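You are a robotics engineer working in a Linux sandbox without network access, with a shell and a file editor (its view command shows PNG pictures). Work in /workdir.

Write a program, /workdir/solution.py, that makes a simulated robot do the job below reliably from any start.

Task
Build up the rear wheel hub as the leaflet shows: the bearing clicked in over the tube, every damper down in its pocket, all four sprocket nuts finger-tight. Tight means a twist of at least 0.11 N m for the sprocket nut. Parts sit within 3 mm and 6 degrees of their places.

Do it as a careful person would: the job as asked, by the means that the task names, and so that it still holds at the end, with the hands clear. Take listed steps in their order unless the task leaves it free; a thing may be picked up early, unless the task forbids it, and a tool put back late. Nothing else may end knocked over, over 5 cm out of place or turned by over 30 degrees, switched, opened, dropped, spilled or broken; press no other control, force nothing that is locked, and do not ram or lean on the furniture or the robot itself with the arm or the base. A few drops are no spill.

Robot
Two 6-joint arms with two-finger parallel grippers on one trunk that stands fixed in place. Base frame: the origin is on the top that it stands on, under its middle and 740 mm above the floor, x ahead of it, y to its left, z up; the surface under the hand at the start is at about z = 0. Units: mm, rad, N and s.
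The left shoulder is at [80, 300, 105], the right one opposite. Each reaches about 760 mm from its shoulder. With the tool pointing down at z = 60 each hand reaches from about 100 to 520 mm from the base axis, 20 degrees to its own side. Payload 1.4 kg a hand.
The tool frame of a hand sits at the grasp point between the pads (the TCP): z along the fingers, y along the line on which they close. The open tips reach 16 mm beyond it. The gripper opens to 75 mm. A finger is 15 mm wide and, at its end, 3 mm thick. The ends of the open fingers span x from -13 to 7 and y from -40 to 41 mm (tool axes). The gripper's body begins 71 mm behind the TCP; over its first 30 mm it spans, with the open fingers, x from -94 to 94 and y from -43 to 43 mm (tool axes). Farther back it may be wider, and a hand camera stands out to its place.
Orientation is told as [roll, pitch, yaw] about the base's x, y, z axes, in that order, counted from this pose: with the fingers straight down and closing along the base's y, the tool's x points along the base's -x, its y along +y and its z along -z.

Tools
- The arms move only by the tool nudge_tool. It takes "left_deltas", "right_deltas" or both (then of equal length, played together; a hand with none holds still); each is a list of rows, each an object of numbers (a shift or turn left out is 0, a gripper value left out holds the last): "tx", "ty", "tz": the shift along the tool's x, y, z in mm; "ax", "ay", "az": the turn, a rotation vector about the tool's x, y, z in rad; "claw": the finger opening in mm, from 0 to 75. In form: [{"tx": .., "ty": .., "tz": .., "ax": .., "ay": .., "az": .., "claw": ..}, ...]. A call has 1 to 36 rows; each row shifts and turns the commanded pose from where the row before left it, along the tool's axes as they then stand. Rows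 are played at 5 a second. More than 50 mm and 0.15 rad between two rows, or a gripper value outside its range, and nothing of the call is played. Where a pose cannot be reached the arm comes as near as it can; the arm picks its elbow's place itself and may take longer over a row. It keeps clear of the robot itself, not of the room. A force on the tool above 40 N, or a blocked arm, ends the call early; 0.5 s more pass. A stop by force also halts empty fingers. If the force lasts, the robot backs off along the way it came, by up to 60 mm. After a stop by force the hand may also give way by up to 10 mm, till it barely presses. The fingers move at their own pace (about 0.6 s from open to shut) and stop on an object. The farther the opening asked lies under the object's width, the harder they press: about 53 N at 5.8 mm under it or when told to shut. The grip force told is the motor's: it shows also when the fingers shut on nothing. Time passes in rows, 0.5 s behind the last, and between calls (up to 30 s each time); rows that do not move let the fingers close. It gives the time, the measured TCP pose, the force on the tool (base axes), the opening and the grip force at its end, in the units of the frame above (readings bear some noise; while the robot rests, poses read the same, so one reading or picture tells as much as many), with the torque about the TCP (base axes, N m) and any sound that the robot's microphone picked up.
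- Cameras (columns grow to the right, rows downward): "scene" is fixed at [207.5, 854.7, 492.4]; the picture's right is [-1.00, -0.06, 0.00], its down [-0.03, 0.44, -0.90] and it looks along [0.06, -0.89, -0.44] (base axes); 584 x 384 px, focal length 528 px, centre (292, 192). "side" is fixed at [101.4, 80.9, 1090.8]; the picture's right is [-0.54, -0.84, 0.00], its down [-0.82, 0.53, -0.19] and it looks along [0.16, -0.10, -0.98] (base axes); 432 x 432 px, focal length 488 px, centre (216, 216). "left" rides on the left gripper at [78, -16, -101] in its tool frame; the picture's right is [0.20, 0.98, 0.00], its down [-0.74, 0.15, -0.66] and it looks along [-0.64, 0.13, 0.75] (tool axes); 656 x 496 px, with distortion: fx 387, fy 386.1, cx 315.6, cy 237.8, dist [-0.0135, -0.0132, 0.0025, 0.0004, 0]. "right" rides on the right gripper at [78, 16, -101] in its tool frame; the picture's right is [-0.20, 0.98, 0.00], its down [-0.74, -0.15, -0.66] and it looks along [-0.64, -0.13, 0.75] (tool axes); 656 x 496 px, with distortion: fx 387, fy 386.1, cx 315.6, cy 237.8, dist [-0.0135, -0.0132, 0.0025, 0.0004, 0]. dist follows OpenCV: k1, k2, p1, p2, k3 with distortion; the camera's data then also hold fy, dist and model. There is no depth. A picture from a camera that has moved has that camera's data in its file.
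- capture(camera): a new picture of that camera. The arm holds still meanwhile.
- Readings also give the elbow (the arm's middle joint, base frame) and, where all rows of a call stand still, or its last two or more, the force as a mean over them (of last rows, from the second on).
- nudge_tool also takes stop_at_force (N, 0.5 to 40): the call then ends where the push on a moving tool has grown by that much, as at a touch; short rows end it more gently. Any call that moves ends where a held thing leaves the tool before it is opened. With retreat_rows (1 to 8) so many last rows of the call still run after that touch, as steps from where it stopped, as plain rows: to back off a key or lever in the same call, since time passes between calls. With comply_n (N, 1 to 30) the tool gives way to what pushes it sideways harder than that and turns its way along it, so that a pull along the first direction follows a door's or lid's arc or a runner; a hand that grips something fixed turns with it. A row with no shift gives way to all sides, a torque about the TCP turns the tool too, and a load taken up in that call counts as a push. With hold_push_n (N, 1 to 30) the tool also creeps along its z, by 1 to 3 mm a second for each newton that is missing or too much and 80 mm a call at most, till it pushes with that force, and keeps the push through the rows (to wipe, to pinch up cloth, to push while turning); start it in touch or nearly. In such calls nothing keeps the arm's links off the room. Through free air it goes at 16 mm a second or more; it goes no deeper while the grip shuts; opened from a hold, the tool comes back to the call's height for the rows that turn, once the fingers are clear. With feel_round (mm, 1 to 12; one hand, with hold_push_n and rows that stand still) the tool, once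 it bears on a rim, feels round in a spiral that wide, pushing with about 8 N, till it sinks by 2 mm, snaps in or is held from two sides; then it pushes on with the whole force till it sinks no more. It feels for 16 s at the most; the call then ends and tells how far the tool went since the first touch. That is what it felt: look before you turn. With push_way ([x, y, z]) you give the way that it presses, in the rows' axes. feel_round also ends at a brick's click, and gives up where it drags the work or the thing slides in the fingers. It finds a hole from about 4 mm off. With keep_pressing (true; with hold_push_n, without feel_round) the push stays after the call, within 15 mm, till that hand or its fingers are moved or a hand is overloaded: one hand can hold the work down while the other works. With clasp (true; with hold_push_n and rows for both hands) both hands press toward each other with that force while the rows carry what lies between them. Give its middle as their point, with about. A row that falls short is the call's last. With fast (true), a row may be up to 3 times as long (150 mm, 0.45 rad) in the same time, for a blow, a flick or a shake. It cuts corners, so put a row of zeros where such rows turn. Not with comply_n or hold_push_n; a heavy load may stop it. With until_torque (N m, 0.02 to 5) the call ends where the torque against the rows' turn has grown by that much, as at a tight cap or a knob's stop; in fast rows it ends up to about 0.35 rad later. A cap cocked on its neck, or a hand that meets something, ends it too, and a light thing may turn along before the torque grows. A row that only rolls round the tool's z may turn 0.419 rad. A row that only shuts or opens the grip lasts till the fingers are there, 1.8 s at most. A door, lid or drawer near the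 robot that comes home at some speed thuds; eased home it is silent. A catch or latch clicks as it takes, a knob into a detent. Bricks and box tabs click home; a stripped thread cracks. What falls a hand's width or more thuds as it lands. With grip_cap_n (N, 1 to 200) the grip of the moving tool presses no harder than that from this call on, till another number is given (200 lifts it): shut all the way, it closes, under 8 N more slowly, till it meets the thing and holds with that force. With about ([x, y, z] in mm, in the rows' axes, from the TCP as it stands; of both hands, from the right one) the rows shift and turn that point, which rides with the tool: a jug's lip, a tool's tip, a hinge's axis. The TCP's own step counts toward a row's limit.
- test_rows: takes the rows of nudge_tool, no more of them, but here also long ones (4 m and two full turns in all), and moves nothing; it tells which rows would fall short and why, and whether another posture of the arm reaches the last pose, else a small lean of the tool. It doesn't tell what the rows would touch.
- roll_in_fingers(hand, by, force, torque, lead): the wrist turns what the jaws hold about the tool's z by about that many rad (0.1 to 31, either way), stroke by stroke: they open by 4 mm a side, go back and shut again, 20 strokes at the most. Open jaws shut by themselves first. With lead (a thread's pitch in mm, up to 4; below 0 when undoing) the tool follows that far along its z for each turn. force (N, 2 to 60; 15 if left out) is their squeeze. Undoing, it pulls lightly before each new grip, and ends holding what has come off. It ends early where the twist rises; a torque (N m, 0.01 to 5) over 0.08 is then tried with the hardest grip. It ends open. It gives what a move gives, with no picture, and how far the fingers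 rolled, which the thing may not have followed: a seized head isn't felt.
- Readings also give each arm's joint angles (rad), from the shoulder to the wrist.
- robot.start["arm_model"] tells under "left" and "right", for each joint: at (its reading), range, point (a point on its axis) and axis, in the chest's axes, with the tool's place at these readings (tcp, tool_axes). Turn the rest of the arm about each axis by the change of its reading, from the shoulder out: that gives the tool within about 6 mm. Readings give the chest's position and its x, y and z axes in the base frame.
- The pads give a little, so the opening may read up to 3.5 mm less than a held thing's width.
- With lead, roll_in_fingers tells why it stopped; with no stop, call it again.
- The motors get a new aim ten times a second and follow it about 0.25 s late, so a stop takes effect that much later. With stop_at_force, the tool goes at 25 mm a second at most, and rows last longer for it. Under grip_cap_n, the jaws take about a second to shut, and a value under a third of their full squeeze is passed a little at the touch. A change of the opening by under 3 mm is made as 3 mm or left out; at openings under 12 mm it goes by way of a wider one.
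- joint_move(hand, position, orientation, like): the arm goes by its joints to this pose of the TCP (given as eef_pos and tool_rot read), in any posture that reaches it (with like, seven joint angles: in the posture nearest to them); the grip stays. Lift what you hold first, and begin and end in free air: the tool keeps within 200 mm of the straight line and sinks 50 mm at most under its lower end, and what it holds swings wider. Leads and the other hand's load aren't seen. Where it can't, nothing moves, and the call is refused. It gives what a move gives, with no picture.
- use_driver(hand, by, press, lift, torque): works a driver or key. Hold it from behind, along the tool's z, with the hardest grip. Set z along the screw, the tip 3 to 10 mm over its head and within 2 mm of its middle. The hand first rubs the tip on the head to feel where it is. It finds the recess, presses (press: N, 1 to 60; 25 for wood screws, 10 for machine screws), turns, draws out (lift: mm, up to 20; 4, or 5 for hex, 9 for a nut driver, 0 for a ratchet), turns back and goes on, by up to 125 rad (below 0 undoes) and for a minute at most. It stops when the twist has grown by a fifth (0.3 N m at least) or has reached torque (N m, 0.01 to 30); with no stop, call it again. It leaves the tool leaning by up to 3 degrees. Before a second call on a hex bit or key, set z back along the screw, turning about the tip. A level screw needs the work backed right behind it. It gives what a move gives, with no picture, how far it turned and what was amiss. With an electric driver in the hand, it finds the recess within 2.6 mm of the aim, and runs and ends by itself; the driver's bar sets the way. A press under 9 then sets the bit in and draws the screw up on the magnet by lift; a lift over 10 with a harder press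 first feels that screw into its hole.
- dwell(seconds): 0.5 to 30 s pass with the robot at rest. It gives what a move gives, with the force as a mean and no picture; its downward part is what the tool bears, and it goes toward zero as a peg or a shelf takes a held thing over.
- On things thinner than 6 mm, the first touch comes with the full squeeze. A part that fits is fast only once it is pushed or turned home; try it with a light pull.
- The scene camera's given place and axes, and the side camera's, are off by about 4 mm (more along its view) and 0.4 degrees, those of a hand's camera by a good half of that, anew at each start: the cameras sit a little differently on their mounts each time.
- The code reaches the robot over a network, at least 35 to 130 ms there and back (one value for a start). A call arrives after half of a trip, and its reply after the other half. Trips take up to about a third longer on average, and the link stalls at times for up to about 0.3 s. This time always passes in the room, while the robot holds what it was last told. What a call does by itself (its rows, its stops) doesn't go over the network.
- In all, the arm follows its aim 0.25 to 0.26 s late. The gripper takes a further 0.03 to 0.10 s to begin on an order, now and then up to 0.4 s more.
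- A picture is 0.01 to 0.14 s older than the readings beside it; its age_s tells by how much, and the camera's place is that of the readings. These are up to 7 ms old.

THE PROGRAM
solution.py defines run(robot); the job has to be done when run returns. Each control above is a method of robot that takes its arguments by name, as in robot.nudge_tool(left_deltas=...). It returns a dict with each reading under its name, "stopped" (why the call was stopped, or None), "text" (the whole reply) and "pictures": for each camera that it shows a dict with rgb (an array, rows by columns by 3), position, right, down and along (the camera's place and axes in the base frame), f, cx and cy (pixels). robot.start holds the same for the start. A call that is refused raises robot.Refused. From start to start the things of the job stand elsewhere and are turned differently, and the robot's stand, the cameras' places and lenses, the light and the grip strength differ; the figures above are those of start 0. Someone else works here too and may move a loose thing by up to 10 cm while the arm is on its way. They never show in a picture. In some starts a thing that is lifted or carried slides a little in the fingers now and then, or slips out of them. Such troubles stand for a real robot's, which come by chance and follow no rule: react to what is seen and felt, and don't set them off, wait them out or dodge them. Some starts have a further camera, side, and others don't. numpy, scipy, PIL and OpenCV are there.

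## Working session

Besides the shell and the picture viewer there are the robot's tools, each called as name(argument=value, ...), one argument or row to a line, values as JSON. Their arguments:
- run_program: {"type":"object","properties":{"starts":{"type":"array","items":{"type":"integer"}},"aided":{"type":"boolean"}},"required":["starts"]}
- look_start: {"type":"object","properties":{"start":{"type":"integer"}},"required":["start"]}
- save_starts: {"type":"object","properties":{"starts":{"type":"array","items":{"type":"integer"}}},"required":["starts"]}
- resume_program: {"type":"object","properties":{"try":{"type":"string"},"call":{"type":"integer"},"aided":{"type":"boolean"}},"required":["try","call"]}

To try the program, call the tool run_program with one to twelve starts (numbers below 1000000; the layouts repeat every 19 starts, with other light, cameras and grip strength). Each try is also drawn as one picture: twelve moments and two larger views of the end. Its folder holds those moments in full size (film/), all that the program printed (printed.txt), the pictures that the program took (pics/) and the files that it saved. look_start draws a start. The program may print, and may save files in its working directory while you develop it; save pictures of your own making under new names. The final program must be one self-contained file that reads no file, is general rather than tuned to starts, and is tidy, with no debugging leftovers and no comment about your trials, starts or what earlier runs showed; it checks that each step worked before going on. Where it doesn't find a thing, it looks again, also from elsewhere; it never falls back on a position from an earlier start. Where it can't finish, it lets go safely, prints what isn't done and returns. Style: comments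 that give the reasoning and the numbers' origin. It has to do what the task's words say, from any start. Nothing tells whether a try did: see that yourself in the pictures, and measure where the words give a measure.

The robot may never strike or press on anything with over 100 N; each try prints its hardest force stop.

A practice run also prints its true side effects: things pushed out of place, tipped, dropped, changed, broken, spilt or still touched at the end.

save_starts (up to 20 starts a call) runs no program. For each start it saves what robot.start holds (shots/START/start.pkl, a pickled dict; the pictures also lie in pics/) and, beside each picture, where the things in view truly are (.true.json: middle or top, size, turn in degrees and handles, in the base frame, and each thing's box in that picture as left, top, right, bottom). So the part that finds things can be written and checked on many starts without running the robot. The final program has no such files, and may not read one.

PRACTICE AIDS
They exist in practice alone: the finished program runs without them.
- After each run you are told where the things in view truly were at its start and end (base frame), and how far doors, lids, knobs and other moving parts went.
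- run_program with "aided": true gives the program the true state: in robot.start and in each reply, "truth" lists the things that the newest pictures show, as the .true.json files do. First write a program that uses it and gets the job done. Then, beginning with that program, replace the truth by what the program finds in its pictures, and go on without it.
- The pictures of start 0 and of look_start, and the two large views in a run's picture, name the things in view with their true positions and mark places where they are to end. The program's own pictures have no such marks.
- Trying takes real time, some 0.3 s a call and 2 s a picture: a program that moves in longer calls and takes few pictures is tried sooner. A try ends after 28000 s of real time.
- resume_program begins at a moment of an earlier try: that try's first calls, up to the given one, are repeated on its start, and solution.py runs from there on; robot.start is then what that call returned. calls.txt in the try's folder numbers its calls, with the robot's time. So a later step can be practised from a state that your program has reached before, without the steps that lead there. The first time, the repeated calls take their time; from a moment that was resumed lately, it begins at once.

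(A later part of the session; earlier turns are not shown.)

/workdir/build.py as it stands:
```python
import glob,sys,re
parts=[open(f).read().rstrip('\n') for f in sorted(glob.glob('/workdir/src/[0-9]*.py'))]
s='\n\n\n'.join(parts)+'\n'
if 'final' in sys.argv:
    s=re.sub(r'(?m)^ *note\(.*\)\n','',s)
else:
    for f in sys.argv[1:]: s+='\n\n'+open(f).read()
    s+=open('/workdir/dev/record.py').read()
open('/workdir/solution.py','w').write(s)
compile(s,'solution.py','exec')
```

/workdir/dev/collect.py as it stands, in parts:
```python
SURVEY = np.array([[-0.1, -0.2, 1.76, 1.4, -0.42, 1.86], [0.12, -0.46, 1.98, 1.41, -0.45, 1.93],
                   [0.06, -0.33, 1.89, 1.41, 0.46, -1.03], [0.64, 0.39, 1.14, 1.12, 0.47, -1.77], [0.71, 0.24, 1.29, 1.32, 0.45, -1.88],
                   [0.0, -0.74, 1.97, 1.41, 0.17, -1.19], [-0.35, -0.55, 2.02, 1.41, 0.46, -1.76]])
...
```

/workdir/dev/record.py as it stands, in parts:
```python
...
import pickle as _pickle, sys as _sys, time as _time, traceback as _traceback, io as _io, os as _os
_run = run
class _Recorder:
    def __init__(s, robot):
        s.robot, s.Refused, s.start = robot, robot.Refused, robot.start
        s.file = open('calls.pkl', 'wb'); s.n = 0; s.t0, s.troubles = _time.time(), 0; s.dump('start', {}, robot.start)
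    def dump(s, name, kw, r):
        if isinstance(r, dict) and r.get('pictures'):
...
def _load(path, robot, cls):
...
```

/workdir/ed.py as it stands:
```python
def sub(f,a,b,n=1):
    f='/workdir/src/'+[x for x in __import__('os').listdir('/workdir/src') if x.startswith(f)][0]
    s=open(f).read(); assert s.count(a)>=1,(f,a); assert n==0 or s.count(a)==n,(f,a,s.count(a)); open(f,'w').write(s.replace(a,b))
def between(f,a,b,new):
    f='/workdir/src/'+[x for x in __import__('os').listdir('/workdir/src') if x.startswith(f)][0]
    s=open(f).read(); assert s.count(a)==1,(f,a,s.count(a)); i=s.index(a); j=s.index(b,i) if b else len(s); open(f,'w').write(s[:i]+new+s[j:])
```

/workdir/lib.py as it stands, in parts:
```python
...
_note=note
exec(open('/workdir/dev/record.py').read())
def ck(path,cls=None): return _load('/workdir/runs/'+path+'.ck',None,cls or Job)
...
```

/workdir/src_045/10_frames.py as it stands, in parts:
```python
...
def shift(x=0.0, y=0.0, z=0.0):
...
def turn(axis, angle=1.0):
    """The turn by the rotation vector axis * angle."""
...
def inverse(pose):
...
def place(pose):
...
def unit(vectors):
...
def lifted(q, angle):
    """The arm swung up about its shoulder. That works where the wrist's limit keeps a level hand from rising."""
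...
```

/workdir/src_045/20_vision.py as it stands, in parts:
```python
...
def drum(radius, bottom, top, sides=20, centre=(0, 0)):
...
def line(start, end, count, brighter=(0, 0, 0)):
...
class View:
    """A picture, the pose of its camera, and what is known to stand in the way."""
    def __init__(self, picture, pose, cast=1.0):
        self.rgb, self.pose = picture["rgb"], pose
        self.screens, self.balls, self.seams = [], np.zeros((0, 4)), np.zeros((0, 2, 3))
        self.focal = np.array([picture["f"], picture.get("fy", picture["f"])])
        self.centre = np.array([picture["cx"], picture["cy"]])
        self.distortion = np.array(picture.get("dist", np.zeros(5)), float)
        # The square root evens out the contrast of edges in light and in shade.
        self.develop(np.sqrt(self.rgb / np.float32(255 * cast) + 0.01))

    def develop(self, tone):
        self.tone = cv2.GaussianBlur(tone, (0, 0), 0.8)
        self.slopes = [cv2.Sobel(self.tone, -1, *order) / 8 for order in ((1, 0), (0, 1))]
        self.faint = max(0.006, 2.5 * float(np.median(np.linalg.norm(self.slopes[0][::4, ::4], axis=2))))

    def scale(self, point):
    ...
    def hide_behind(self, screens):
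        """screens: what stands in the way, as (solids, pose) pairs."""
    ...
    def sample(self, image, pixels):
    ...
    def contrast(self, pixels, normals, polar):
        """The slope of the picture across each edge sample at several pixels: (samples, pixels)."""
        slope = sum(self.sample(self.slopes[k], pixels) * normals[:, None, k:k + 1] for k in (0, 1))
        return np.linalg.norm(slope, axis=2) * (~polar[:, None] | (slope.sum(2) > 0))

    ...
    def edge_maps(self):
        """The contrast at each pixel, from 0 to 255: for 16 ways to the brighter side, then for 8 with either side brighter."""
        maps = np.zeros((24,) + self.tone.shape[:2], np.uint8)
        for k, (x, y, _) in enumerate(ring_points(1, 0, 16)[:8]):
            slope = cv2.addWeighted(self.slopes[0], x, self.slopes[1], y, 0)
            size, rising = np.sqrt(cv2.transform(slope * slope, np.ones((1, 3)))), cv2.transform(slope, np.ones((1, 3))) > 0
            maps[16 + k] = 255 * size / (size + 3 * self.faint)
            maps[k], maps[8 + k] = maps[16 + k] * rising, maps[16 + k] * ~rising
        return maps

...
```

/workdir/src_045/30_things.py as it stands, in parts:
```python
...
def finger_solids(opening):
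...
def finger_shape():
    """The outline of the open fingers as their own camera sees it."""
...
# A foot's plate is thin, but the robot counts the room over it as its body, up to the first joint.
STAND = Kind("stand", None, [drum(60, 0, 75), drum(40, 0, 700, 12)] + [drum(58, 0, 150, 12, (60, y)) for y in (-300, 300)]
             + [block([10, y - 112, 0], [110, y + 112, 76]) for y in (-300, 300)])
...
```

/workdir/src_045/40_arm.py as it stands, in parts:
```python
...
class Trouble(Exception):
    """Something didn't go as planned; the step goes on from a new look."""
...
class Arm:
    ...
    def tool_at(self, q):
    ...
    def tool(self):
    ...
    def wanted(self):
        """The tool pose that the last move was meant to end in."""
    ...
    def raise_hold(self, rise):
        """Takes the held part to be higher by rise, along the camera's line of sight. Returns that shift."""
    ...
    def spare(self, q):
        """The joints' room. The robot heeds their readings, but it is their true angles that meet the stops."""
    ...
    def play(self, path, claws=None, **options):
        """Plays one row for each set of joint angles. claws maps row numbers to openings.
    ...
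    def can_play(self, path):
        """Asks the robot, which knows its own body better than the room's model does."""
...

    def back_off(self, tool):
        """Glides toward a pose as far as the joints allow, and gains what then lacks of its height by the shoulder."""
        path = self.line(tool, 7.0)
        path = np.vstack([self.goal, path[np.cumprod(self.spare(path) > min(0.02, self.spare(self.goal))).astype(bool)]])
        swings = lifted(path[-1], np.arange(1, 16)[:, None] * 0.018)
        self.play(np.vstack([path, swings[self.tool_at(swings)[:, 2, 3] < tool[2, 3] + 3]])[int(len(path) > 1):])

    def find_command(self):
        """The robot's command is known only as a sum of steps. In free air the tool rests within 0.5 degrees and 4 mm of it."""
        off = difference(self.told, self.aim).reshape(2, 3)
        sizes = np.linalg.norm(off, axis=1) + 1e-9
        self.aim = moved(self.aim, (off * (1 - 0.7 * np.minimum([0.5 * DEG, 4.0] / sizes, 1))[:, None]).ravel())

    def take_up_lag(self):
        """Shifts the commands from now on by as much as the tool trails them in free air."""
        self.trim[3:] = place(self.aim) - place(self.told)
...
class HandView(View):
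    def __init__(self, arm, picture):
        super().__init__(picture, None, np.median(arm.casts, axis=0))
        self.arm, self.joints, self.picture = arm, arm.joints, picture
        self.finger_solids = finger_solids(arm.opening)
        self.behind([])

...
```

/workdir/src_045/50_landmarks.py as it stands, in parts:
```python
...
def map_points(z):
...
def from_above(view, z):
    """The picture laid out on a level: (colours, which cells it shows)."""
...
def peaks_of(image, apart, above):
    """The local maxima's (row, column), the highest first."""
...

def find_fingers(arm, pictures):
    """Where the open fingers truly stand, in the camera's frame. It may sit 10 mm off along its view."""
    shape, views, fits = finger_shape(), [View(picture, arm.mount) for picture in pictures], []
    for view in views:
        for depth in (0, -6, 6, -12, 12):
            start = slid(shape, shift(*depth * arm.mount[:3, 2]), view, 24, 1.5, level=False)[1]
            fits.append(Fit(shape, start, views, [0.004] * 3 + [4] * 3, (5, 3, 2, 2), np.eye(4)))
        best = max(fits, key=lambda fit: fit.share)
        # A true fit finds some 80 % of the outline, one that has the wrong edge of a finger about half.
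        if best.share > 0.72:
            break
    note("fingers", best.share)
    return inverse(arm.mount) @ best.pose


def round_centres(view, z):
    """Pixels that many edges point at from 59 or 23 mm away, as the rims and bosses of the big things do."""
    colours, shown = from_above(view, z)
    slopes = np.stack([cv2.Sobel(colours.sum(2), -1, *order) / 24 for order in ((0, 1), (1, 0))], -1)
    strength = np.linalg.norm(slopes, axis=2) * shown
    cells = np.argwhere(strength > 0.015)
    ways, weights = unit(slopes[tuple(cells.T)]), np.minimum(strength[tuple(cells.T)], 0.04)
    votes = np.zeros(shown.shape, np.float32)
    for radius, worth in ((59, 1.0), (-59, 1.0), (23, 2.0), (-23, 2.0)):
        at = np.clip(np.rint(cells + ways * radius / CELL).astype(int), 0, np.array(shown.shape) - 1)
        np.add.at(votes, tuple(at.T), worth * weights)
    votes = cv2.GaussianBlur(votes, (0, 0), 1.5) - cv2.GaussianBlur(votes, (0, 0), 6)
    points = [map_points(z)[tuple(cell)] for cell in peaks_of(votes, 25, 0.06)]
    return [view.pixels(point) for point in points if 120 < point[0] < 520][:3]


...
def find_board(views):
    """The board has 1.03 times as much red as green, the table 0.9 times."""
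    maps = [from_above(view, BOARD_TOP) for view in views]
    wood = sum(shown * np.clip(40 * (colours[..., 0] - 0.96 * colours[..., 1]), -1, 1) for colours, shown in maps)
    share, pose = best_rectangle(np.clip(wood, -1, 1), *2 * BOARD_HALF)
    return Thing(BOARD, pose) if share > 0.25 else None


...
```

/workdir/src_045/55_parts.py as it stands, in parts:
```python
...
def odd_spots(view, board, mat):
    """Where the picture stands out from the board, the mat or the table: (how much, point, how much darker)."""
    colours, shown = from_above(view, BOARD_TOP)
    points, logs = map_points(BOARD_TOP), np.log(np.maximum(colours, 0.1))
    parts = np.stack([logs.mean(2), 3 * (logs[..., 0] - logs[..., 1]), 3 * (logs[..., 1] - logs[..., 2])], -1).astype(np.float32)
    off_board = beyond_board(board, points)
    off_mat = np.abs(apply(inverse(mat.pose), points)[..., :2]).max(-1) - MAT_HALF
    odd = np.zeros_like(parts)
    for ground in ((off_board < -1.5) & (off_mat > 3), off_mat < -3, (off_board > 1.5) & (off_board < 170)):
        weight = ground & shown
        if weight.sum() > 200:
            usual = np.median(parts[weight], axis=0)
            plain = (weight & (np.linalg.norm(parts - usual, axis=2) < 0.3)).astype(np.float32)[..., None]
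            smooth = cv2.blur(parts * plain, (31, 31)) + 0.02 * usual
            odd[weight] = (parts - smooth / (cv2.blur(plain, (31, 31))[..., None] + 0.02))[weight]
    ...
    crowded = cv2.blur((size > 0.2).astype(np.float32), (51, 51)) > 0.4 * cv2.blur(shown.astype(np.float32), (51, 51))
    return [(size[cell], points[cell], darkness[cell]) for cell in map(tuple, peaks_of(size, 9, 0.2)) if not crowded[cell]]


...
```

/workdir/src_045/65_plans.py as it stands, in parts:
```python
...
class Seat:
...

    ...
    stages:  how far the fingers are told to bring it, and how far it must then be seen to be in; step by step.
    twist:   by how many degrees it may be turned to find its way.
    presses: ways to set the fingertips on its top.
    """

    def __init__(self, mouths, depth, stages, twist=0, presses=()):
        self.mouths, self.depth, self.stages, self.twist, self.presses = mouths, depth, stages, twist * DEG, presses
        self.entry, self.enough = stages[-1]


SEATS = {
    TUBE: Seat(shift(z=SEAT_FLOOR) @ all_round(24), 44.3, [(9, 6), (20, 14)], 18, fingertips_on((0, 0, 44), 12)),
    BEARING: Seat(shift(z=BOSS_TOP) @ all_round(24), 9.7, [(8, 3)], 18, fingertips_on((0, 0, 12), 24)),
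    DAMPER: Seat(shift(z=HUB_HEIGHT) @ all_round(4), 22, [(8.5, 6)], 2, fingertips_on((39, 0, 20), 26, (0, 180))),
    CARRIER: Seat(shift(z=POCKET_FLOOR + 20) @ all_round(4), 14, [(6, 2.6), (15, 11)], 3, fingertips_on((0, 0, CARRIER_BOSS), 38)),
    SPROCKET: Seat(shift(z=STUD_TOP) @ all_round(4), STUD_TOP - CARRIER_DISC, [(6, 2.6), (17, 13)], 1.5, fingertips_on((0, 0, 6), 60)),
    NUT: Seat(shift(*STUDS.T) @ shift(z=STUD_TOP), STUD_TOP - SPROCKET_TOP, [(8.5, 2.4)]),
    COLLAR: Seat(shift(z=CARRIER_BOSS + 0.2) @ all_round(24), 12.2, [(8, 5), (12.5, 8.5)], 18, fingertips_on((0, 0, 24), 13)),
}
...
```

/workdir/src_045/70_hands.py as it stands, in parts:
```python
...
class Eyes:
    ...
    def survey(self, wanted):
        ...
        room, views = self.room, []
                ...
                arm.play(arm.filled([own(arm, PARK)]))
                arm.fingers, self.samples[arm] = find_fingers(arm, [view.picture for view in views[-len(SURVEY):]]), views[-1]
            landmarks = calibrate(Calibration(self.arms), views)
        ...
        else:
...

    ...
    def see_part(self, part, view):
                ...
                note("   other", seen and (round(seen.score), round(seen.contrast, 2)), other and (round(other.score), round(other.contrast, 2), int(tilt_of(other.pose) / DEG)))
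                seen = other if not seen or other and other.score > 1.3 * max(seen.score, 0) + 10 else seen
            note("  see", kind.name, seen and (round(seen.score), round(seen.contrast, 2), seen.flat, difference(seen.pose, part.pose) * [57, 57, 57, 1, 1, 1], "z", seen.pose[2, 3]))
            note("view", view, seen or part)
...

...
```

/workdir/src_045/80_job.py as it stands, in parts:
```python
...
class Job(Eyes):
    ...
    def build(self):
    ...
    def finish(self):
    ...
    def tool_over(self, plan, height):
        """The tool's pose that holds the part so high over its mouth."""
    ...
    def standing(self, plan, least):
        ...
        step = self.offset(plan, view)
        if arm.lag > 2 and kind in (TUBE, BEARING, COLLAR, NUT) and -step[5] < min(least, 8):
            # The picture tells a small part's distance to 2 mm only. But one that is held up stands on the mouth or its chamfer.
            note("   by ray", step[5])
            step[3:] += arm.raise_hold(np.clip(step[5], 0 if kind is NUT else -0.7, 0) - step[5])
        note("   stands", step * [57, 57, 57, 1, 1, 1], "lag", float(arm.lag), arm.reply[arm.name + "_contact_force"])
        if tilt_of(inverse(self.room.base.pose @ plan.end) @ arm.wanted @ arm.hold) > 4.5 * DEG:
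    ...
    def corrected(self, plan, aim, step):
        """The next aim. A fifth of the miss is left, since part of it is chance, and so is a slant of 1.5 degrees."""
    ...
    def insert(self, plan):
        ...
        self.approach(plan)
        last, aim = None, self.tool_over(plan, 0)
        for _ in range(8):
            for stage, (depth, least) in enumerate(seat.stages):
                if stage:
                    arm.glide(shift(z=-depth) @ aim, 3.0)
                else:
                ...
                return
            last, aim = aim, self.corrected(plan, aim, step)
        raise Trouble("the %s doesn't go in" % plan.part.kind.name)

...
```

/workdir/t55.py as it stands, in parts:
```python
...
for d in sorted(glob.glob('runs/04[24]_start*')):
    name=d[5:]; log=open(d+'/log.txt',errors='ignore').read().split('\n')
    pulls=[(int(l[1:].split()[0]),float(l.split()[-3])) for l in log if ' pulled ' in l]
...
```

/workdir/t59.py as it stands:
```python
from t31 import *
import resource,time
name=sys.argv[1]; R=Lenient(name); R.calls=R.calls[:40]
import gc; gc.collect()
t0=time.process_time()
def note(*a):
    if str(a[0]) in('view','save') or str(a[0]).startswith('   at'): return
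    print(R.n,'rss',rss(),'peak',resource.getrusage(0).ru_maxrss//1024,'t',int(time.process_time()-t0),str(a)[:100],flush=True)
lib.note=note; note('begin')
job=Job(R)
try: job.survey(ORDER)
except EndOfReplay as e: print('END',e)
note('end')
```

```bash
cd /workdir && grep -a -A1 " other (" runs/04[2-5]_start*/log.txt | grep -a -v "^--" | sed 's/runs\///; s/\/log.txt//' | cut -c1-170 | paste - - | awk '{$1=$1};1' | sed 's/array(//; s/[0-9]*_start[0-9]*-\[[0-9]* [0-9]*s\]//' | cut -c1-175
```

```text
042_start190:[163 502s] other (-82, 0.27) (-31, 0.36, 26)  see damper (-82, 0.27, True, [ 0.01, -0.58, 14.63, 12.43, -7.05, 0.22]), 'z', 12.508841448739838)
042_start190:[497 2196s] other (32, 0.57) (32, 0.57, 0)  see nut (32, 0.57, True, [-0.23, -0.28, 2.29, 0.17, 1.15, 0.47]), 'z', 12.20152094813048)
042_start195:[113 488s] other (-93, 0.28) (41, 0.49, 90)  see damper (41, 0.49, True, [-117.45, 34.88, -122.37, -32.04, 25.34, 56. ]), 'z', 67.60188214113747)
042_start195:[150 568s] other (153, 0.61) (153, 0.61, 21)  see damper (153, 0.61, False, [ 0.1 , 1.24, 0.11, 0.21, -0.39, -1.01]), 'z', -5.625887537134027)
042_start195:[230 762s] other (-105, 0.21) None  see damper (-105, 0.21, True, [-0.08, 0.01, 2.59, 8.2 , 3.82, -0.19]), 'z', 67.4143042906131)
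042_start195:[460 1958s] other (49, 0.65) (49, 0.65, 0)  see nut (49, 0.65, True, [-0.02, 0.41, -0.02, 0.76, 1.63, -0.64]), 'z', 11.796803075799156)
042_start197:[603 2655s] other (36, 0.54) (35, 0.54, 1)  see collar (36, 0.54, True, [ 0.24, 0.58, 0. , -0.37, 1.89, -0.5 ]), 'z', -0.05118557707914267)
042_start203:[73 359s] other (-186, 0.11) None  see bearing (-186, 0.11, True, [-0. , 0.01, 0. , -3.56, 0.04, -0.03]), 'z', 0.015719135123476714)
042_start203:[195 687s] other (133, 0.63) (133, 0.63, 13)  see damper (133, 0.63, False, [-0.37, -0.1 , 0.46, 0.79, 0.05, -1.16]), 'z', 12.673236179834907)
042_start204:[833 2585s] other (24, 0.56) None  see nut (24, 0.56, True, [ 3.49, 28.23, -1.44, -4.1 , -1.46, -0. ]), 'z', 21.065432613249705)
042_start207:[167 529s] other (175, 0.64) (175, 0.64, 24)  see damper (175, 0.64, False, [-0.26, -0.17, -0.49, 0.53, -1.15, 0.73]), 'z', -8.221220628393674)
044_start213:[35 372s] other (70, 0.63) (71, 0.62, 89)  see tube (70, 0.63, True, [-0.01, 0.02, 0.81, -0.07, 1.32, -0.18]), 'z', 9.882552116881891)
044_start213:[50 418s] other (46, 0.56) (50, 0.57, 90)  see tube (46, 0.56, True, [-0.47, -0.13, 0.61, 4.49, -0.58, 1.26]), 'z', 10.761864953962279)
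044_start213:[175 634s] other (144, 0.65) (143, 0.64, 1)  see damper (144, 0.65, True, [-0.4 , 0.99, 0.25, 1.68, -0.9 , -2.08]), 'z', 10.793472289261972)
044_start213:[236 747s] other (128, 0.6) (128, 0.6, 23)  see damper (128, 0.6, False, [ 0.19, 1.3 , 0.5 , 1.98, -0.45, -1.99]), 'z', 20.59766223515045)
044_start213:[440 1615s] other (30, 0.55) (30, 0.56, 0)  see nut (30, 0.55, True, [ 0.27, 0.02, 1.21, -0.31, 0.01, 0.72]), 'z', 12.269586686491374)
044_start213:[528 2131s] other (20, 0.56) (20, 0.56, 179)  see nut (20, 0.56, True, [-0.03, 0.07, 2.25, -1.36, 0.83, 0.56]), 'z', 13.27123630109786)
044_start214:[179 586s] other (115, 0.56) (116, 0.56, 21)  see damper (115, 0.56, False, [ 3.69, 2.75, 1.02, -1.35, 3.78, -3.37]), 'z', -5.437030228769528)
044_start214:[501 1854s] other (48, 0.66) (48, 0.66, 0)  see nut (48, 0.66, True, [-0.17, 0.6 , 1.74, 0.14, -0.15, -0.16]), 'z', 11.752071039468916)
044_start215:[620 2383s] other (-59, 0.17) None  see collar (-59, 0.17, True, [-0.01, 0.01, -0. , 3.24, 4.1 , 0.21]), 'z', 0.04430933360954049)
044_start217:[196 571s] other (140, 0.63) (140, 0.63, 19)  see damper (140, 0.63, False, [-0.48, -0.3 , 0.17, 0.99, -0.71, -0.71]), 'z', 10.891515959961449)
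044_start219:[161 530s] other (165, 0.6) (171, 0.61, 15)  see damper (165, 0.6, False, [0.43, 0.21, 0.16, 0.37, 0.99, 2.55]), 'z', 11.326475227350892)
044_start219:[195 589s] other (157, 0.62) (156, 0.62, 0)  see damper (157, 0.62, True, [ 0.38, 0.32, -0.63, -5.25, 1.82, 3.48]), 'z', 3.1026823432241146)
044_start219:[230 645s] other (68, 0.5) (84, 0.53, 28)  see damper (68, 0.5, False, [ 0.1 , -5.98, 0.04, 1.29, -0.25, -5.37]), 'z', 28.039822834596293)
044_start220:[35 325s] other (59, 0.6) (60, 0.6, 0)  see tube (59, 0.6, True, [-0.29, 0.88, -0. , 0.56, -2.56, 0.46]), 'z', 0.10209364848060937)
044_start220:[105 467s] other (164, 0.62) (164, 0.63, 0)  see damper (164, 0.62, True, [-0.31, 0.55, 0.35, 0.81, -0.27, -1.15]), 'z', 12.788037438456392)
044_start220:[205 651s] other (207, 0.66) (207, 0.66, 23)  see damper (207, 0.66, False, [ 0.06, 3.67, 0.01, 0.22, -0.39, 2.17]), 'z', 21.514996990076536)
044_start221:[575 1925s] other (-3, 0.38) (81, 0.87, 0)  see nut (81, 0.87, True, [ -0.46, 0.1 , 57.54, 8.35, -10.48, 0.29]), 'z', 0.5412511674144225)
044_start225:[35 341s] other (76, 0.66) (79, 0.66, 89)  see tube (76, 0.66, True, [ 0.02, -0.79, 0.08, 5.3 , 0.91, 1.64]), 'z', 10.351617900925163)
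044_start225:[146 540s] other (160, 0.64) (160, 0.64, 22)  see damper (160, 0.64, False, [ 0.77, -0.12, 0.49, -1.66, 0.69, 1.65]), 'z', 21.4516321855623)
044_start225:[177 592s] other (-71, 0.28) (67, 0.51, 0)  see damper (67, 0.51, True, [ -0.38, -0.32, 164.7 , -58.92, 86.58, -1.95]), 'z', 11.103526988705664)
044_start225:[183 604s] other (9, 0.41) (289, 0.81, 0)  see damper (289, 0.81, True, [ 0.43, 0.35, -163.39, 47.47, -58.61, 1.35]), 'z', 12.456481902955302)
044_start227:[35 381s] other (72, 0.65) (71, 0.64, 0)  see tube (72, 0.65, True, [ 0.16, 0.44, 0. , 0.07, -1.93, -0.45]), 'z', -0.565549311744878)
044_start227:[209 666s] other (-72, 0.28) None  see damper (-72, 0.28, False, [-1.44, -0.53, 2.63, 12.63, 4.11, -0.09]), 'z', -5.001195225862898)
044_start227:[269 810s] other (45, 0.47) (23, 0.52, 43)  see damper (45, 0.47, False, [ 0.23, -5.22, 0.32, 2.07, -2.38, -5.25]), 'z', 27.843226194589008)
044_start227:[273 821s] other (36, 0.46) (36, 0.45, 22)  see damper (36, 0.46, False, [ 1.62, 2.13, -2.22, 0.59, 0.91, 1.67]), 'z', 29.511029334948425)
044_start227:[277 833s] other (88, 0.55) (44, 0.57, 49)  see damper (88, 0.55, False, [-2.69, -6.13, 2.96, -2.45, -1.49, -5.49]), 'z', 24.021834373657637)
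044_start227:[281 846s] other (51, 0.49) (35, 0.45, 21)  see damper (51, 0.49, False, [ 2.23, 5.49, -2.35, 1.87, 0.67, 5.77]), 'z', 29.78967106335278)
044_start227:[285 858s] other (43, 0.52) (43, 0.52, 45)  see damper (43, 0.52, False, [-0.13, 12.72, 0.87, 1.79, -0.07, 7.83]), 'z', 37.6220984497707)
044_start227:[289 869s] other (38, 0.48) (64, 0.53, 28)  see damper (64, 0.53, False, [107.36, 2.29, 142.32, 73.25, -22.14, -44.42]), 'z', -6.7961748493041165)
044_start227:[293 880s] other (-36, 0.33) (5, 0.41, 30)  see damper (-36, 0.33, False, [ -7.21, 7.1 , -2.3 , 2.98, -11.76, -0.25]), 'z', -7.045852347428522)
044_start227:[300 900s] other (30, 0.45) (27, 0.53, 40)  see damper (30, 0.45, False, [-1.01, -5.54, 1.18, 1.35, -1.86, -3.81]), 'z', 27.960353156946418)
044_start227:[314 936s] other (75, 0.59) (78, 0.59, 31)  see damper (75, 0.59, False, [-1.05, -5.4 , 0.38, 0.88, -2.73, -5.97]), 'z', 27.26008516465131)
044_start227:[318 950s] other (54, 0.5) (50, 0.49, 33)  see damper (54, 0.5, False, [ 2.32, 1.73, -0.99, 1.34, -0.26, 2.25]), 'z', 29.508171095423908)
044_start227:[322 964s] other (92, 0.63) (80, 0.57, 31)  see damper (92, 0.63, False, [-2.05, -0.42, 1.32, -0.71, -0.26, -0.77]), 'z', 28.741536007807593)
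044_start227:[340 999s] other (-144, 0.18) None  see damper (-144, 0.18, True, [ 0.01, 0.15, -6.41, 4.6 , 2.52, -0.19]), 'z', -0.18549415899272179)
045_start228:[69 618s] other (62, 0.61) (64, 0.61, 89)  see tube (62, 0.61, True, [ 0.03, 0. , -0.4 , 0.96, -1.22, 0.45]), 'z', 9.953563016104047)
045_start230:[103 700s] other (170, 0.62) (170, 0.62, 0)  see damper (170, 0.62, True, [ 0.16, 0.09, -0.35, 1.16, 0.6 , 0.56]), 'z', 13.053755383629388)
045_start235:[44 565s] other (75, 0.65) (74, 0.64, 88)  see tube (75, 0.65, True, [ 0. , -1.07, -0.03, -1.97, 1.05, 0.35]), 'z', 9.937441342516903)
045_start235:[59 640s] other (60, 0.61) (62, 0.61, 0)  see tube (60, 0.61, True, [-0.17, 0.14, -0. , 2.71, -4.97, -0.9 ]), 'z', 11.100660467010805)
045_start235:[313 1440s] other (47, 0.63) (46, 0.63, 0)  see nut (47, 0.63, True, [ 0.09, 0.44, 10.76, -1.17, 2.54, 0.25]), 'z', 12.339781927710199)
045_start235:[517 3128s] other (42, 0.61) (42, 0.61, 0)  see nut (42, 0.61, True, [ 0.18, 0.23, -4.67, -1.11, 1.29, 0.68]), 'z', 11.828601802358806)
045_start235:[613 3891s] other (38, 0.54) (34, 0.53, 0)  see collar (38, 0.54, True, [ 0.05, 0.42, 0. , -0.2 , 2.05, -0.13]), 'z', -0.10611228019391057)
045_start236:[203 1029s] other (164, 0.66) (164, 0.66, 18)  see damper (164, 0.66, False, [-1.06, 0.45, -0.01, -0.04, -0.74, -0.44]), 'z', 10.681047829345095)
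045_start236:[474 2902s] other (-40, 0.19) (-25, 0.22, 99)  see nut (-40, 0.19, True, [ -0. , -0.28, -41.63, -1.39, 3.94, 0.16]), 'z', 11.994662762317379)
045_start236:[481 2936s] other (31, 0.63) (50, 0.74, 0)  see nut (31, 0.63, True, [ -0.15, 0.26, -33.93, 4.26, -2.14, 0.44]), 'z', 25.23240531776821)
045_start236:[484 2941s] other (29, 0.57) (44, 0.65, 0)  see nut (29, 0.57, True, [ 0.53, -0.13, 11.45, -1.79, -2.03, -0.81]), 'z', 24.417465151130852)
045_start237:[117 749s] other (74, 0.66) (74, 0.66, 0)  see tube (74, 0.66, True, [ 0.28, 0.15, -0. , 2.25, 2.91, -0.34]), 'z', 11.011778566942994)
045_start237:[152 859s] other (-136, 0.18) None  see bearing (-136, 0.18, True, [-0.04, 0.05, 0. , -1.86, 1.54, -1.04]), 'z', 12.082508840279615)
045_start237:[194 989s] other (171, 0.63) (171, 0.63, 0)  see damper (171, 0.63, True, [-0.29, 0.32, -0.26, 2.21, -0.44, -0.46]), 'z', 12.220917131768383)
045_start237:[542 2890s] other (44, 0.62) (44, 0.62, 0)  see nut (44, 0.62, True, [-0.26, 0.04, 1.56, 0.63, 0.05, -0.8 ]), 'z', 11.441775287608877)
045_start240:[238 1210s] other (179, 0.64) (179, 0.64, 0)  see damper (179, 0.64, True, [-0.61, -0.13, -0.5 , -3.56, -4.6 , 2.43]), 'z', 2.4284600242633405)
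```

```bash
cd /workdir && python3 - <<'E'
from ed import *
sub('70',"""                seen = other if not seen or other and other.score > 1.3 * max(seen.score, 0) + 10 else seen
""","""                if not seen or other and other.score > 1.3 * max(seen.score, 0) + (2 if other.contrast > 0.62 else 10):
                    seen = other
""")
between('40',"    def back_off(self, tool):","    def find_command",'''    def back_off(self, tool):
        """Glides toward a pose as far as the joints allow, and gains what then lacks of its height by the shoulder.

        If the robot's own body is in that way, it tries straight up, and then the shoulder alone.
        """
        for end in (tool, shift(z=tool[2, 3] - self.wanted[2, 3]) @ self.wanted, self.wanted):
            path = self.line(end, 7.0)
            path = np.vstack([self.goal, path[np.cumprod(self.spare(path) > min(0.02, self.spare(self.goal))).astype(bool)]])
            swings = lifted(path[-1], np.arange(1, 16)[:, None] * 0.018)
            path = np.vstack([path, swings[self.tool_at(swings)[:, 2, 3] < tool[2, 3] + 3]])[int(len(path) > 1):]
            if self.can_play(path):
                self.play(path)
                break

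''')
sub('30',"drum(40, 0, 700, 12)]","drum(48, 0, 700, 12)]")
sub('65','''    twist:   by how many degrees it may be turned to find its way.
    presses: ways to set the fingertips on its top.
    """

    def __init__(self, mouths, depth, stages, twist=0, presses=()):
        self.mouths, self.depth, self.stages, self.twist, self.presses = mouths, depth, stages, twist * DEG, presses
        self.entry, self.enough = stages[-1]
''','''    ledge:   how far under the mouth a part that misses it can come to stand, on a chamfer or a rib; None if that varies.
    twist:   by how many degrees it may be turned to find its way.
    presses: ways to set the fingertips on its top.
    """

    def __init__(self, mouths, depth, stages, ledge, twist=0, presses=()):
        self.mouths, self.depth, self.stages, self.ledge, self.twist, self.presses = mouths, depth, stages, ledge, twist * DEG, presses
        self.entry, self.enough = stages[-1]
''')
sub('65',"[(9, 6), (20, 14)], 18,","[(9, 6), (20, 14)], 0.7, 18,")
sub('65',"[(8, 3)], 18,","[(8, 3)], 0.7, 18,")
sub('65',"[(8.5, 6)], 2,","[(8.5, 6)], 1.3, 2,")
sub('65',"[(6, 2.6), (15, 11)], 3,","[(6, 2.6), (15, 11)], None, 3,")
sub('65',"[(6, 2.6), (17, 13)], 1.5,","[(6, 2.6), (17, 13)], None, 1.5,")
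sub('65',"[(8.5, 2.4)]),","[(8.5, 2.4)], 0.0),")
sub('65',"[(8, 5), (12.5, 8.5)], 18,","[(8, 5), (12.5, 8.5)], 0.7, 18,")
sub('80',"""        if arm.lag > 2 and kind in (TUBE, BEARING, COLLAR, NUT) and -step[5] < min(least, 8):
            # The picture tells a small part's distance to 2 mm only. But one that is held up stands on the mouth or its chamfer.
            note("   by ray", step[5])
            step[3:] += arm.raise_hold(np.clip(step[5], 0 if kind is NUT else -0.7, 0) - step[5])
""","""        if arm.lag > 2 and plan.seat.ledge is not None and -step[5] < min(least, 8):
            # The picture tells a small part's distance to 2 mm only. But one that is held up stands on the mouth or its ledge.
            note("   by ray", step[5])
            step[3:] += arm.raise_hold(np.clip(step[5], -plan.seat.ledge, 0) - step[5])
""")
sub('80',"""        last, aim = None, self.tool_over(plan, 0)
        for _ in range(8):
            for stage""","""        last, aim = None, self.tool_over(plan, 0)
        # The pictures may err alike each time. So after three misses it tries all round, first away from the camera.
        away = unit((place(aim) - place(aim @ inverse(arm.fingers))) * [1, 1, 0])
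        for probe in [0 * away] * 2 + list(1.6 * turn(Z, np.arange(9) * 135 * DEG)[:, :3, :3] @ away):
            for stage""")
sub('80',"""            last, aim = aim, self.corrected(plan, aim, step)
        raise Trouble("the %s doesn't go in" % plan.part.kind.name)""","""            last, aim = aim, self.corrected(plan, aim, step - np.r_[0, 0, 0, probe])
        raise Trouble("the %s doesn't go in" % plan.part.kind.name)""")
E
cat lib.py | head -60; cat t31.py; python3 t59.py 045_start229
```

```text
# dev: loads all src parts into this namespace
import glob,pickle,json,time
for _f in sorted(glob.glob('/workdir/src/[1-9]*.py')): exec(compile(open(_f).read(),_f,'exec'))
np.set_printoptions(suppress=True,linewidth=200,precision=2)
from mont import mont
def tool_of(p,R):
    T=shift(*p); T[:3,:3]=R; return T
def dots(v,edges,sc=2,col=(0,255,0),im=None,gm=1):
    if im is None: im=cv2.resize((255*(v.rgb[:,:,::-1]/255)**gm).astype(np.uint8),None,fx=sc,fy=sc,interpolation=cv2.INTER_CUBIC)
    if len(edges):
      for u in (v.pixels(edges[:,:3])+.5)*sc-.5:
        if abs(u).max()<5000: cv2.circle(im,(int(round(u[0]*16)),int(round(u[1]*16))),12,col,-1,cv2.LINE_AA,4)
    return im
def overlay(v,shape,pose,sc=2,col=(0,255,0),im=None,gm=1): return dots(v,carried(pose,v.edges_of(shape,pose)),sc,col,im,gm)
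def around(v,im,p,sc,half):
    u=(v.pixels(np.array(p,float))*sc).astype(int); h=int(half*sc); b=cv2.copyMakeBorder(im,3000,3000,3000,3000,0) if (u<h).any() or u[0]+h>im.shape[1] or u[1]+h>im.shape[0] else None
    if b is not None: u=np.clip(u,-2000,3000)+3000; im=b
    return im[u[1]-h:u[1]+h,u[0]-h:u[0]+h].copy()
def shape_ba(make,g0,items,spread,reaches,gsd):
    """items: list of [views, pose, expected]; refines shared shape parameters g and poses"""
    g=np.array(g0,float); P6=np.diag(np.array(spread,float)**-2.)
    for reach in reaches:
        H=np.diag(np.array(gsd,float)**-2.); b=H@(g-g0); keep=[]; shares=[]
        for it in items:
            views,pose,exp=it[:3]; A=P6.copy(); bx=P6@difference(pose,exp); B=np.zeros((6,len(g)))
            for v in views:
                full=make(g,v); eye=apply(inverse(pose),place(v.pose)); E=v.edges_of(full,pose)
                if len(E)<3: continue
                d=np.linalg.norm(E[:,None,:3]-full.edges[None,:,:3],axis=2) if len(full.inner)==0 else np.linalg.norm(E[:,None,:3]-np.vstack([full.edges,full.inner])[None,:,:3],axis=2)
                idx=d.argmin(1); ok=d.min(1)<1e-6; E=E[ok]; idx=idx[ok]
                px,n,found=v.match(carried(pose,E),reach); f=Fit.__new__(Fit); f.pose=pose
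                e,J=f.linearised(v,E[found,:3],px[found],n[found]); w=1/(1+(e/max(.5,reach/4))**2); shares.append(np.exp(-e**2).sum()/len(E))
                Jg=[]
                for j in range(len(g)):
                    s2=make(g+np.eye(len(g))[j]*.01,v); Jg.append((f.linearised(v,np.vstack([s2.edges,s2.inner])[idx][found,:3],px[found],n[found])[0]-e)/.01)
                Jg=np.array(Jg).T; A+=J.T@(J*w[:,None]); bx+=J.T@(w*e); B+=J.T@(Jg*w[:,None]); H+=Jg.T@(Jg*w[:,None]); b+=Jg.T@(w*e)
            Ai=np.linalg.inv(A); H-=B.T@Ai@B; b-=B.T@Ai@bx; keep.append((Ai,B,bx))
        dg=-np.linalg.solve(H,b); g=g+dg
        for it,(Ai,B,bx) in zip(items,keep): it[1]=moved(it[1],-Ai@(bx+B@dg))
    print('share',np.mean(shares).round(2),np.min(shares).round(2),g)
    return g
def load_calls(folder):
    out=[]; f=open(f'/workdir/runs/{folder}/calls.pkl','rb')
    while True:
        try: n,kw,r=pickle.load(f)
        except EOFError: return out
        if isinstance(r,dict) and r.get('pictures'):
            for p in r['pictures'].values(): p['rgb']=cv2.imdecode(p['rgb'],1)
        out.append((n,kw,r))
class EndOfReplay(BaseException): pass
class Replay:
    """plays back a recorded run; strict=False ignores differing arguments"""
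    class Refused(Exception): pass
    def __init__(s,folder,strict=False):
        s.calls=load_calls(folder); s.start=s.calls[0][2]; s.n=0; s.strict=strict
    def __getattr__(s,name):
        def call(**kw):
            if s.n+1>=len(s.calls) or s.calls[s.n+1][0]!=name: raise EndOfReplay(s.n)
            s.n+=1; r=s.calls[s.n][2]
            if isinstance(r,str): raise s.Refused(r)
# lenient replay of a recorded run from a checkpoint, synced by captures
from ds import *
import sys,lib
cv2.setNumThreads(1)
class Lenient(Replay):
    def __getattr__(s,name):
        def call(**kw):
            if name=='test_rows': return {'text':'every row is in reach'}
            while s.n+1<len(s.calls) and s.calls[s.n+1][0]=='test_rows': s.n+=1
            if name=='capture':
                while s.n+1<len(s.calls) and s.calls[s.n+1][0]!='capture': s.n+=1
                if s.n+1>=len(s.calls) or s.calls[s.n+1][1]!=kw: raise EndOfReplay(s.n)
                s.n+=1; return s.calls[s.n][2]
            if s.n+1>=len(s.calls): raise EndOfReplay(s.n)
            if s.calls[s.n+1][0]=='nudge_tool': s.n+=1; return s.calls[s.n][2]
            return dict(next(c[2] for c in s.calls[s.n::-1] if c[0]=='nudge_tool'),stopped=None,text='')
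        return call
def job_at(name,ckname,R):
    job=lib._load(f'/workdir/runs/{name}/{ckname}.ck',R,Job); room=job.room
    if not isinstance(room.mat,Thing):
        room.mat=Thing(MAT,shift(*place(room.mat)[:2])@turn(Z,yaw_of(room.board.pose))); room.things+=[room.mat,Thing(SURROUNDINGS,room.board.pose)]
    return job
if __name__=='__main__':
  name=sys.argv[1]; R=Lenient(name)
  def note(*a):
    if str(a[0])=='view': return
    if str(a[0])=='TROUBLE': print(R.n,*a); raise EndOfReplay(R.n)
    print(R.n,*[round(x,2) if isinstance(x,float) else x for x in a],flush=True)
  lib.note=note; np.set_printoptions(legacy='1.25',precision=1)
  for c in sys.argv[2:]:
    if not os.path.exists(f'/workdir/runs/{name}/{c}.ck'): continue
    job=job_at(name,c,R)
    try: job.mount(job.to_do[0])
    except EndOfReplay as e: print('END',e)
0 rss 107 peak 263 t 0 ('begin',)
17 rss 286 peak 285 t 0 ('fingers', 0.7570762910590255)
32 rss 382 peak 382 t 1 ('fingers', 0.7927395648783616)
32 rss 322 peak 522 t 14 ('first sightings', [('hub', 'r', 0.82), ('hub', 'r', 0.84), ('sprocket', 'l', 0.88), ('carrier', 'l
32 rss 390 peak 522 t 56 ([('stand', array([ 29.,   0., 350.]), 0), ('hub', array([310.,  63.,  49.]), 0), ('carrier', array(
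32 rss 390 peak 522 t 56 ('end',)
```

```bash
cd /workdir && grep -n "\.rgb\|\.picture\b\|slopes" src/*.py && python3 - <<'E'
from ed import *
sub('20',"""        self.rgb, self.pose = picture["rgb"], pose
        self.screens, self.balls, self.seams = [], np.zeros((0, 4)), np.zeros((0, 2, 3))
""","""        self.pose, self.screens, self.balls, self.seams = pose, [], np.zeros((0, 4)), np.zeros((0, 2, 3))
""")
sub('20',"np.sqrt(self.rgb / np.float32","np.sqrt(picture[\"rgb\"] / np.float32")
sub('20',"""        self.slopes = [cv2.Sobel(self.tone, -1, *order) / 8 for order in ((1, 0), (0, 1))]
        self.faint = max(0.006, 2.5 * float(np.median(np.linalg.norm(self.slopes[0][::4, ::4], axis=2))))
""","""        self.faint = max(0.006, 2.5 * float(np.median(np.linalg.norm(self.slopes()[0][::4, ::4], axis=2))))

    @lru_cache(maxsize=8)
    def slopes(self):
        \"\"\"Along the rows and the columns. They take 8 MB a view, so only those in use are kept.\"\"\"
        return [cv2.Sobel(self.tone, -1, *order) / 8 for order in ((1, 0), (0, 1))]
""")
sub('20',"slope = sum(self.sample(self.slopes[k], pixels) * normals[:, None, k:k + 1] for k in (0, 1))","slope = sum(self.sample(image, pixels) * normals[:, None, k:k + 1] for k, image in enumerate(self.slopes()))")
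sub('20',"""        maps = np.zeros((24,) + self.tone.shape[:2], np.uint8)
""","""        maps, (across, down) = np.zeros((24,) + self.tone.shape[:2], np.uint8), self.slopes()
""")
sub('20',"cv2.addWeighted(self.slopes[0], x, self.slopes[1], y, 0)","cv2.addWeighted(across, x, down, y, 0)")
sub('40',"self.arm, self.joints, self.picture = arm, arm.joints, picture\n        self.finger_solids = finger_solids(arm.opening)","self.arm, self.joints, self.finger_solids = arm, arm.joints, finger_solids(arm.opening)")
sub('50',"def find_fingers(arm, pictures):","def find_fingers(arm, views):")
sub('50',"""    shape, views, fits = finger_shape(), [View(picture, arm.mount) for picture in pictures], []
    for view in views:
""","""    shape, views, fits = finger_shape(), [copy.copy(view) for view in views], []
    for view in views:
        view.pose = arm.mount
        view.hide_behind([])
    for view in views:
""")
sub('70',"find_fingers(arm, [view.picture for view in views[-len(SURVEY):]])","find_fingers(arm, views[-len(SURVEY):])")
sub('50',"""    points = [map_points(z)[tuple(cell)] for cell in peaks_of(votes, 25, 0.06)]
""","""    points = map_points(z)[tuple(peaks_of(votes, 25, 0.06).T)]
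""")
sub('50',"maps = [from_above(view, BOARD_TOP) for view in views]","maps = (from_above(view, BOARD_TOP) for view in views)")
sub('55',"return [(size[cell], points[cell], darkness[cell])","return [(size[cell], points[cell].copy(), darkness[cell])")
s=open('dev/record.py').read()
if '_view_init' not in s:
    s=s.replace("_run = run\n","_run = run\n_view_init = View.__init__\ndef _keep_picture(s, picture, *a):\n    s.picture, s.rgb = picture, picture['rgb']; _view_init(s, picture, *a)\nView.__init__ = _keep_picture\n")
    open('dev/record.py','w').write(s)
E
tail -20 lib.py; python3 t65.py 045_start229; python3 t59.py 045_start229
```

```text
src/20_vision.py:174:        self.rgb, self.pose = picture["rgb"], pose
src/20_vision.py:180:        self.develop(np.sqrt(self.rgb / np.float32(255 * cast) + 0.01))
src/20_vision.py:184:        self.slopes = [cv2.Sobel(self.tone, -1, *order) / 8 for order in ((1, 0), (0, 1))]
src/20_vision.py:185:        self.faint = max(0.006, 2.5 * float(np.median(np.linalg.norm(self.slopes[0][::4, ::4], axis=2))))
src/20_vision.py:270:        slope = sum(self.sample(self.slopes[k], pixels) * normals[:, None, k:k + 1] for k in (0, 1))
src/20_vision.py:290:            slope = cv2.addWeighted(self.slopes[0], x, self.slopes[1], y, 0)
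src/40_arm.py:226:        self.arm, self.joints, self.picture = arm, arm.joints, picture
src/50_landmarks.py:49:    slopes = np.stack([cv2.Sobel(colours.sum(2), -1, *order) / 24 for order in ((0, 1), (1, 0))], -1)
src/50_landmarks.py:50:    strength = np.linalg.norm(slopes, axis=2) * shown
src/50_landmarks.py:52:    ways, weights = unit(slopes[tuple(cells.T)]), np.minimum(strength[tuple(cells.T)], 0.04)
src/70_hands.py:84:                arm.fingers, self.samples[arm] = find_fingers(arm, [view.picture for view in views[-len(SURVEY):]]), views[-1]
    arms,views,L,T,W=calibrated(s); board=L[BOARD]; room=Room()
    room.things+=[board,L[HUB],L[CARRIER],L[SPROCKET],find_leaflet(views,board)]
    f=f'/workdir/runs/007_start{s}/parts.pkl'
    if not os.path.exists(f):
        F=find_parts(views,views,board,L[HUB].pose,room.besides(board),[TUBE,BEARING,COLLAR]+[DAMPER,NUT]*4)
        pickle.dump([(p.kind.name,p.pose) for p in F],open(f,'wb'))
    K={k.name:k for k in RESTS}; parts=[Thing(K[n],p) for n,p in pickle.load(open(f,'rb'))]
    room.things+=parts; room.board,room.base,room.assembly=board,L[HUB],[L[HUB]]
    room.things.append(Thing(BARS,shift(*place(L[SPROCKET].pose)[:2],BOARD_TOP)))
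    return arms,room,L,parts
_note=note
exec(open('/workdir/dev/record.py').read())
def ck(path,cls=None): return _load('/workdir/runs/'+path+'.ck',None,cls or Job)
def recorded(folder,want=lambda d:True):
    """(record, View) for the views that collect.py stored"""
    C=load_calls(folder); D=pickle.load(open(f'/workdir/runs/{folder}/views.pkl','rb')); K={k.name:k for k in (*RESTS,HUB,CARRIER,SPROCKET,WHEEL,BOARD,BARS,LEAFLET,STAND)}
    for d in D:
        if want(d):
            v=View(C[d['n']][2]['pictures'][d['arm']],d['cam'],[(finger_solids(d['opening']),d['tool'])]); v.tool=d['tool']; d['K']=K[d['kind']]; d['things']=[Thing(K[n],p) for n,p in d['others']]
            yield d,v
rss 107
{'find_fingers': [26, 138, 252], 'round_centres': [27, 169, 285], 'fit_big': [18, 160, 285], 'find_board': [31, 173, 270], 'sight': [18, 160, 277], 'find_leaflet': [37, 179, 269], 'odd_spots': [30, 172, 269], 'part_at': [18, 161, 284]} 284 123
0 rss 107 peak 263 t 0 ('begin',)
17 rss 215 peak 263 t 0 ('fingers', 0.7573267563628471)
32 rss 252 peak 263 t 0 ('fingers', 0.7926152005382389)
32 rss 261 peak 285 t 14 ('first sightings', [('hub', 'r', 0.82), ('hub', 'r', 0.84), ('sprocket', 'l', 0.88), ('carrier', 'l
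32 rss 277 peak 296 t 59 ([('stand', array([ 29.,   0., 350.]), 0), ('hub', array([310.,  63.,  49.]), 0), ('carrier', array(
32 rss 277 peak 296 t 59 ('end',)
```

```bash
cd /workdir && cat dev/e8.py; cat t6.py; python3 lint.py | grep -v "^unused [a-z_]* in"
```

```text
def _build(self):
    arm = self.arms[0]; rng = np.random.default_rng(1); out = []
    for a in self.arms: a.play(a.filled([own(a, PARK)]), {0: 34})
    while len(out) < 420:
        bearing, z, lean, yaw = rng.uniform(-80, 110) * DEG, rng.uniform(8, 50), rng.uniform(-25, 62) * DEG, rng.uniform(0, 2 * np.pi)
        d = np.arange(210, 50, -7.0)
        tools = shift(60 + d * np.cos(bearing), -300 + d * np.sin(bearing), z) @ turn(Z, yaw) @ TOOL_DOWN @ turn(Y, lean)
        q = backward(-1, tools)
        ok = np.cumprod(joint_room(q) > 0.03).astype(bool)
        if ok.sum() < 15: continue
        q = q[ok]
        way = arm.filled([lifted(q[0], 0.2), q[0]], 120.0)
        way = way[::-1][::max(1, int(np.ceil(len(way) / (36 - len(q)))))][::-1]
        path = np.vstack([way, q[1:]])
        try: text = self.arms[0].robot.robot.test_rows(right_deltas=arm.rows_to(path)[0])["text"]
        except arm.robot.Refused as e: text = 'REFUSED ' + str(e)
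        out.append((path, len(way), text))
    _pickle.dump(out, open('probe.pkl', 'wb'))
Job.build = _build
from ds import *
import sys
quiet(); cv2.setNumThreads(1)
def show(p):
    if not p: return '-'
    part=p.part; T=part.pose@p.symmetry@p.grip.tool
    return '%s%d c%.1f pt%d'%(p.arm.name[0],round(p.grip.lean/DEG),p.cost,180-tilt_of(T)/DEG)+('' if p.seats else ' -> %s t%d'%(apply(p.end,part.kind.middle).round()[:2].astype(int),tilt_of(p.end)/DEG))
def bench(name):
    r=Run(name); r.room.things+=[Thing(KN[n],p,f) for n,p,f in pickle.load(open(f'/workdir/runs/{name}/parts2.pkl','rb'))]
    if LEAFLET in r.L and r.L[LEAFLET] not in r.room.things: r.room.things.append(r.L[LEAFLET])
    return r
if __name__=='__main__':
  for name in RUNS[int(sys.argv[1])::2] if sys.argv[1].isdigit() else sys.argv[1:]:
    r=bench(name); room=r.room; arms=[r.arms['right'],r.arms['left']]; J=Job.__new__(Job); J.room=room; J.arms=arms; J.planner=P=Planner(room,arms)
    print('==',name,r.start%19,place(room.base.pose).round(),flush=True); easy=[]
    for kind in ORDER:
        if not room.loose(kind): print('  no',kind.name); continue
        t=time.time(); d=cheapest(filter(None,map(P.direct,room.loose(kind)))); out=show(d); plain=d and d.cost<=11
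        for k in range(4):
            if d and d.cost<=11: break
            q=cheapest(filter(None,[d]+[P.relayed(p) for p in room.loose(kind)]))
            if q: out+=' | %s t%d relay '%(q.part.middle.round()[:2].astype(int),tilt_of(q.part.pose)/DEG)+show(q)
            if not q or q.seats: d=q; break
            part=q.part; part.pose=set_on(kind,turn(Z,yaw_of(q.end)) if tilt_of(q.end)<.9 else turn(rotvec(q.end)),*apply(q.end,kind.middle)[:2],apply(q.end,kind.points)[:,2].min())
            d=cheapest(filter(None,map(P.direct,room.loose(kind)))); out+=' | then '+show(d)
        if d and kind is not NUT and not P.pressing(d): out+=' NO PRESS'; plain=False
        if plain: easy.append('%s:%.0f'%(kind.name[:2],d.cost))
        else: print('  ',kind.name,out,'%.0fs'%(time.time()-t),'' if d else 'FAIL %s'%[(p.middle.round(),int(tilt_of(p.pose)/DEG)) for p in room.loose(kind)],flush=True)
        if d: room.assembly.append(d.part); J.take_as_home(d)
        else: room.things.remove(room.loose(kind)[0])
    print('   ',*easy)
unused globals ['_rec', 'note', 'run']
unused methods []
unread attrs []
unknown []
```

```bash
cd /workdir && cat > dev/x2.py <<'E'
def run(robot):
    job = _load('/workdir/runs/045_start245/left11.ck', robot, Job)
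    for t in job.room.things:
        if t.kind.name == 'stand': t.kind = STAND
    job.to_do = job.to_do[:4]
    job.build()
    job.finish()
E
python3 build.py dev/x2.py; (python3 t6.py 0 > v/t6_0.txt 2>&1; python3 t6.py 1 > v/t6_1.txt 2>&1) &
```

```text
(no output)
```

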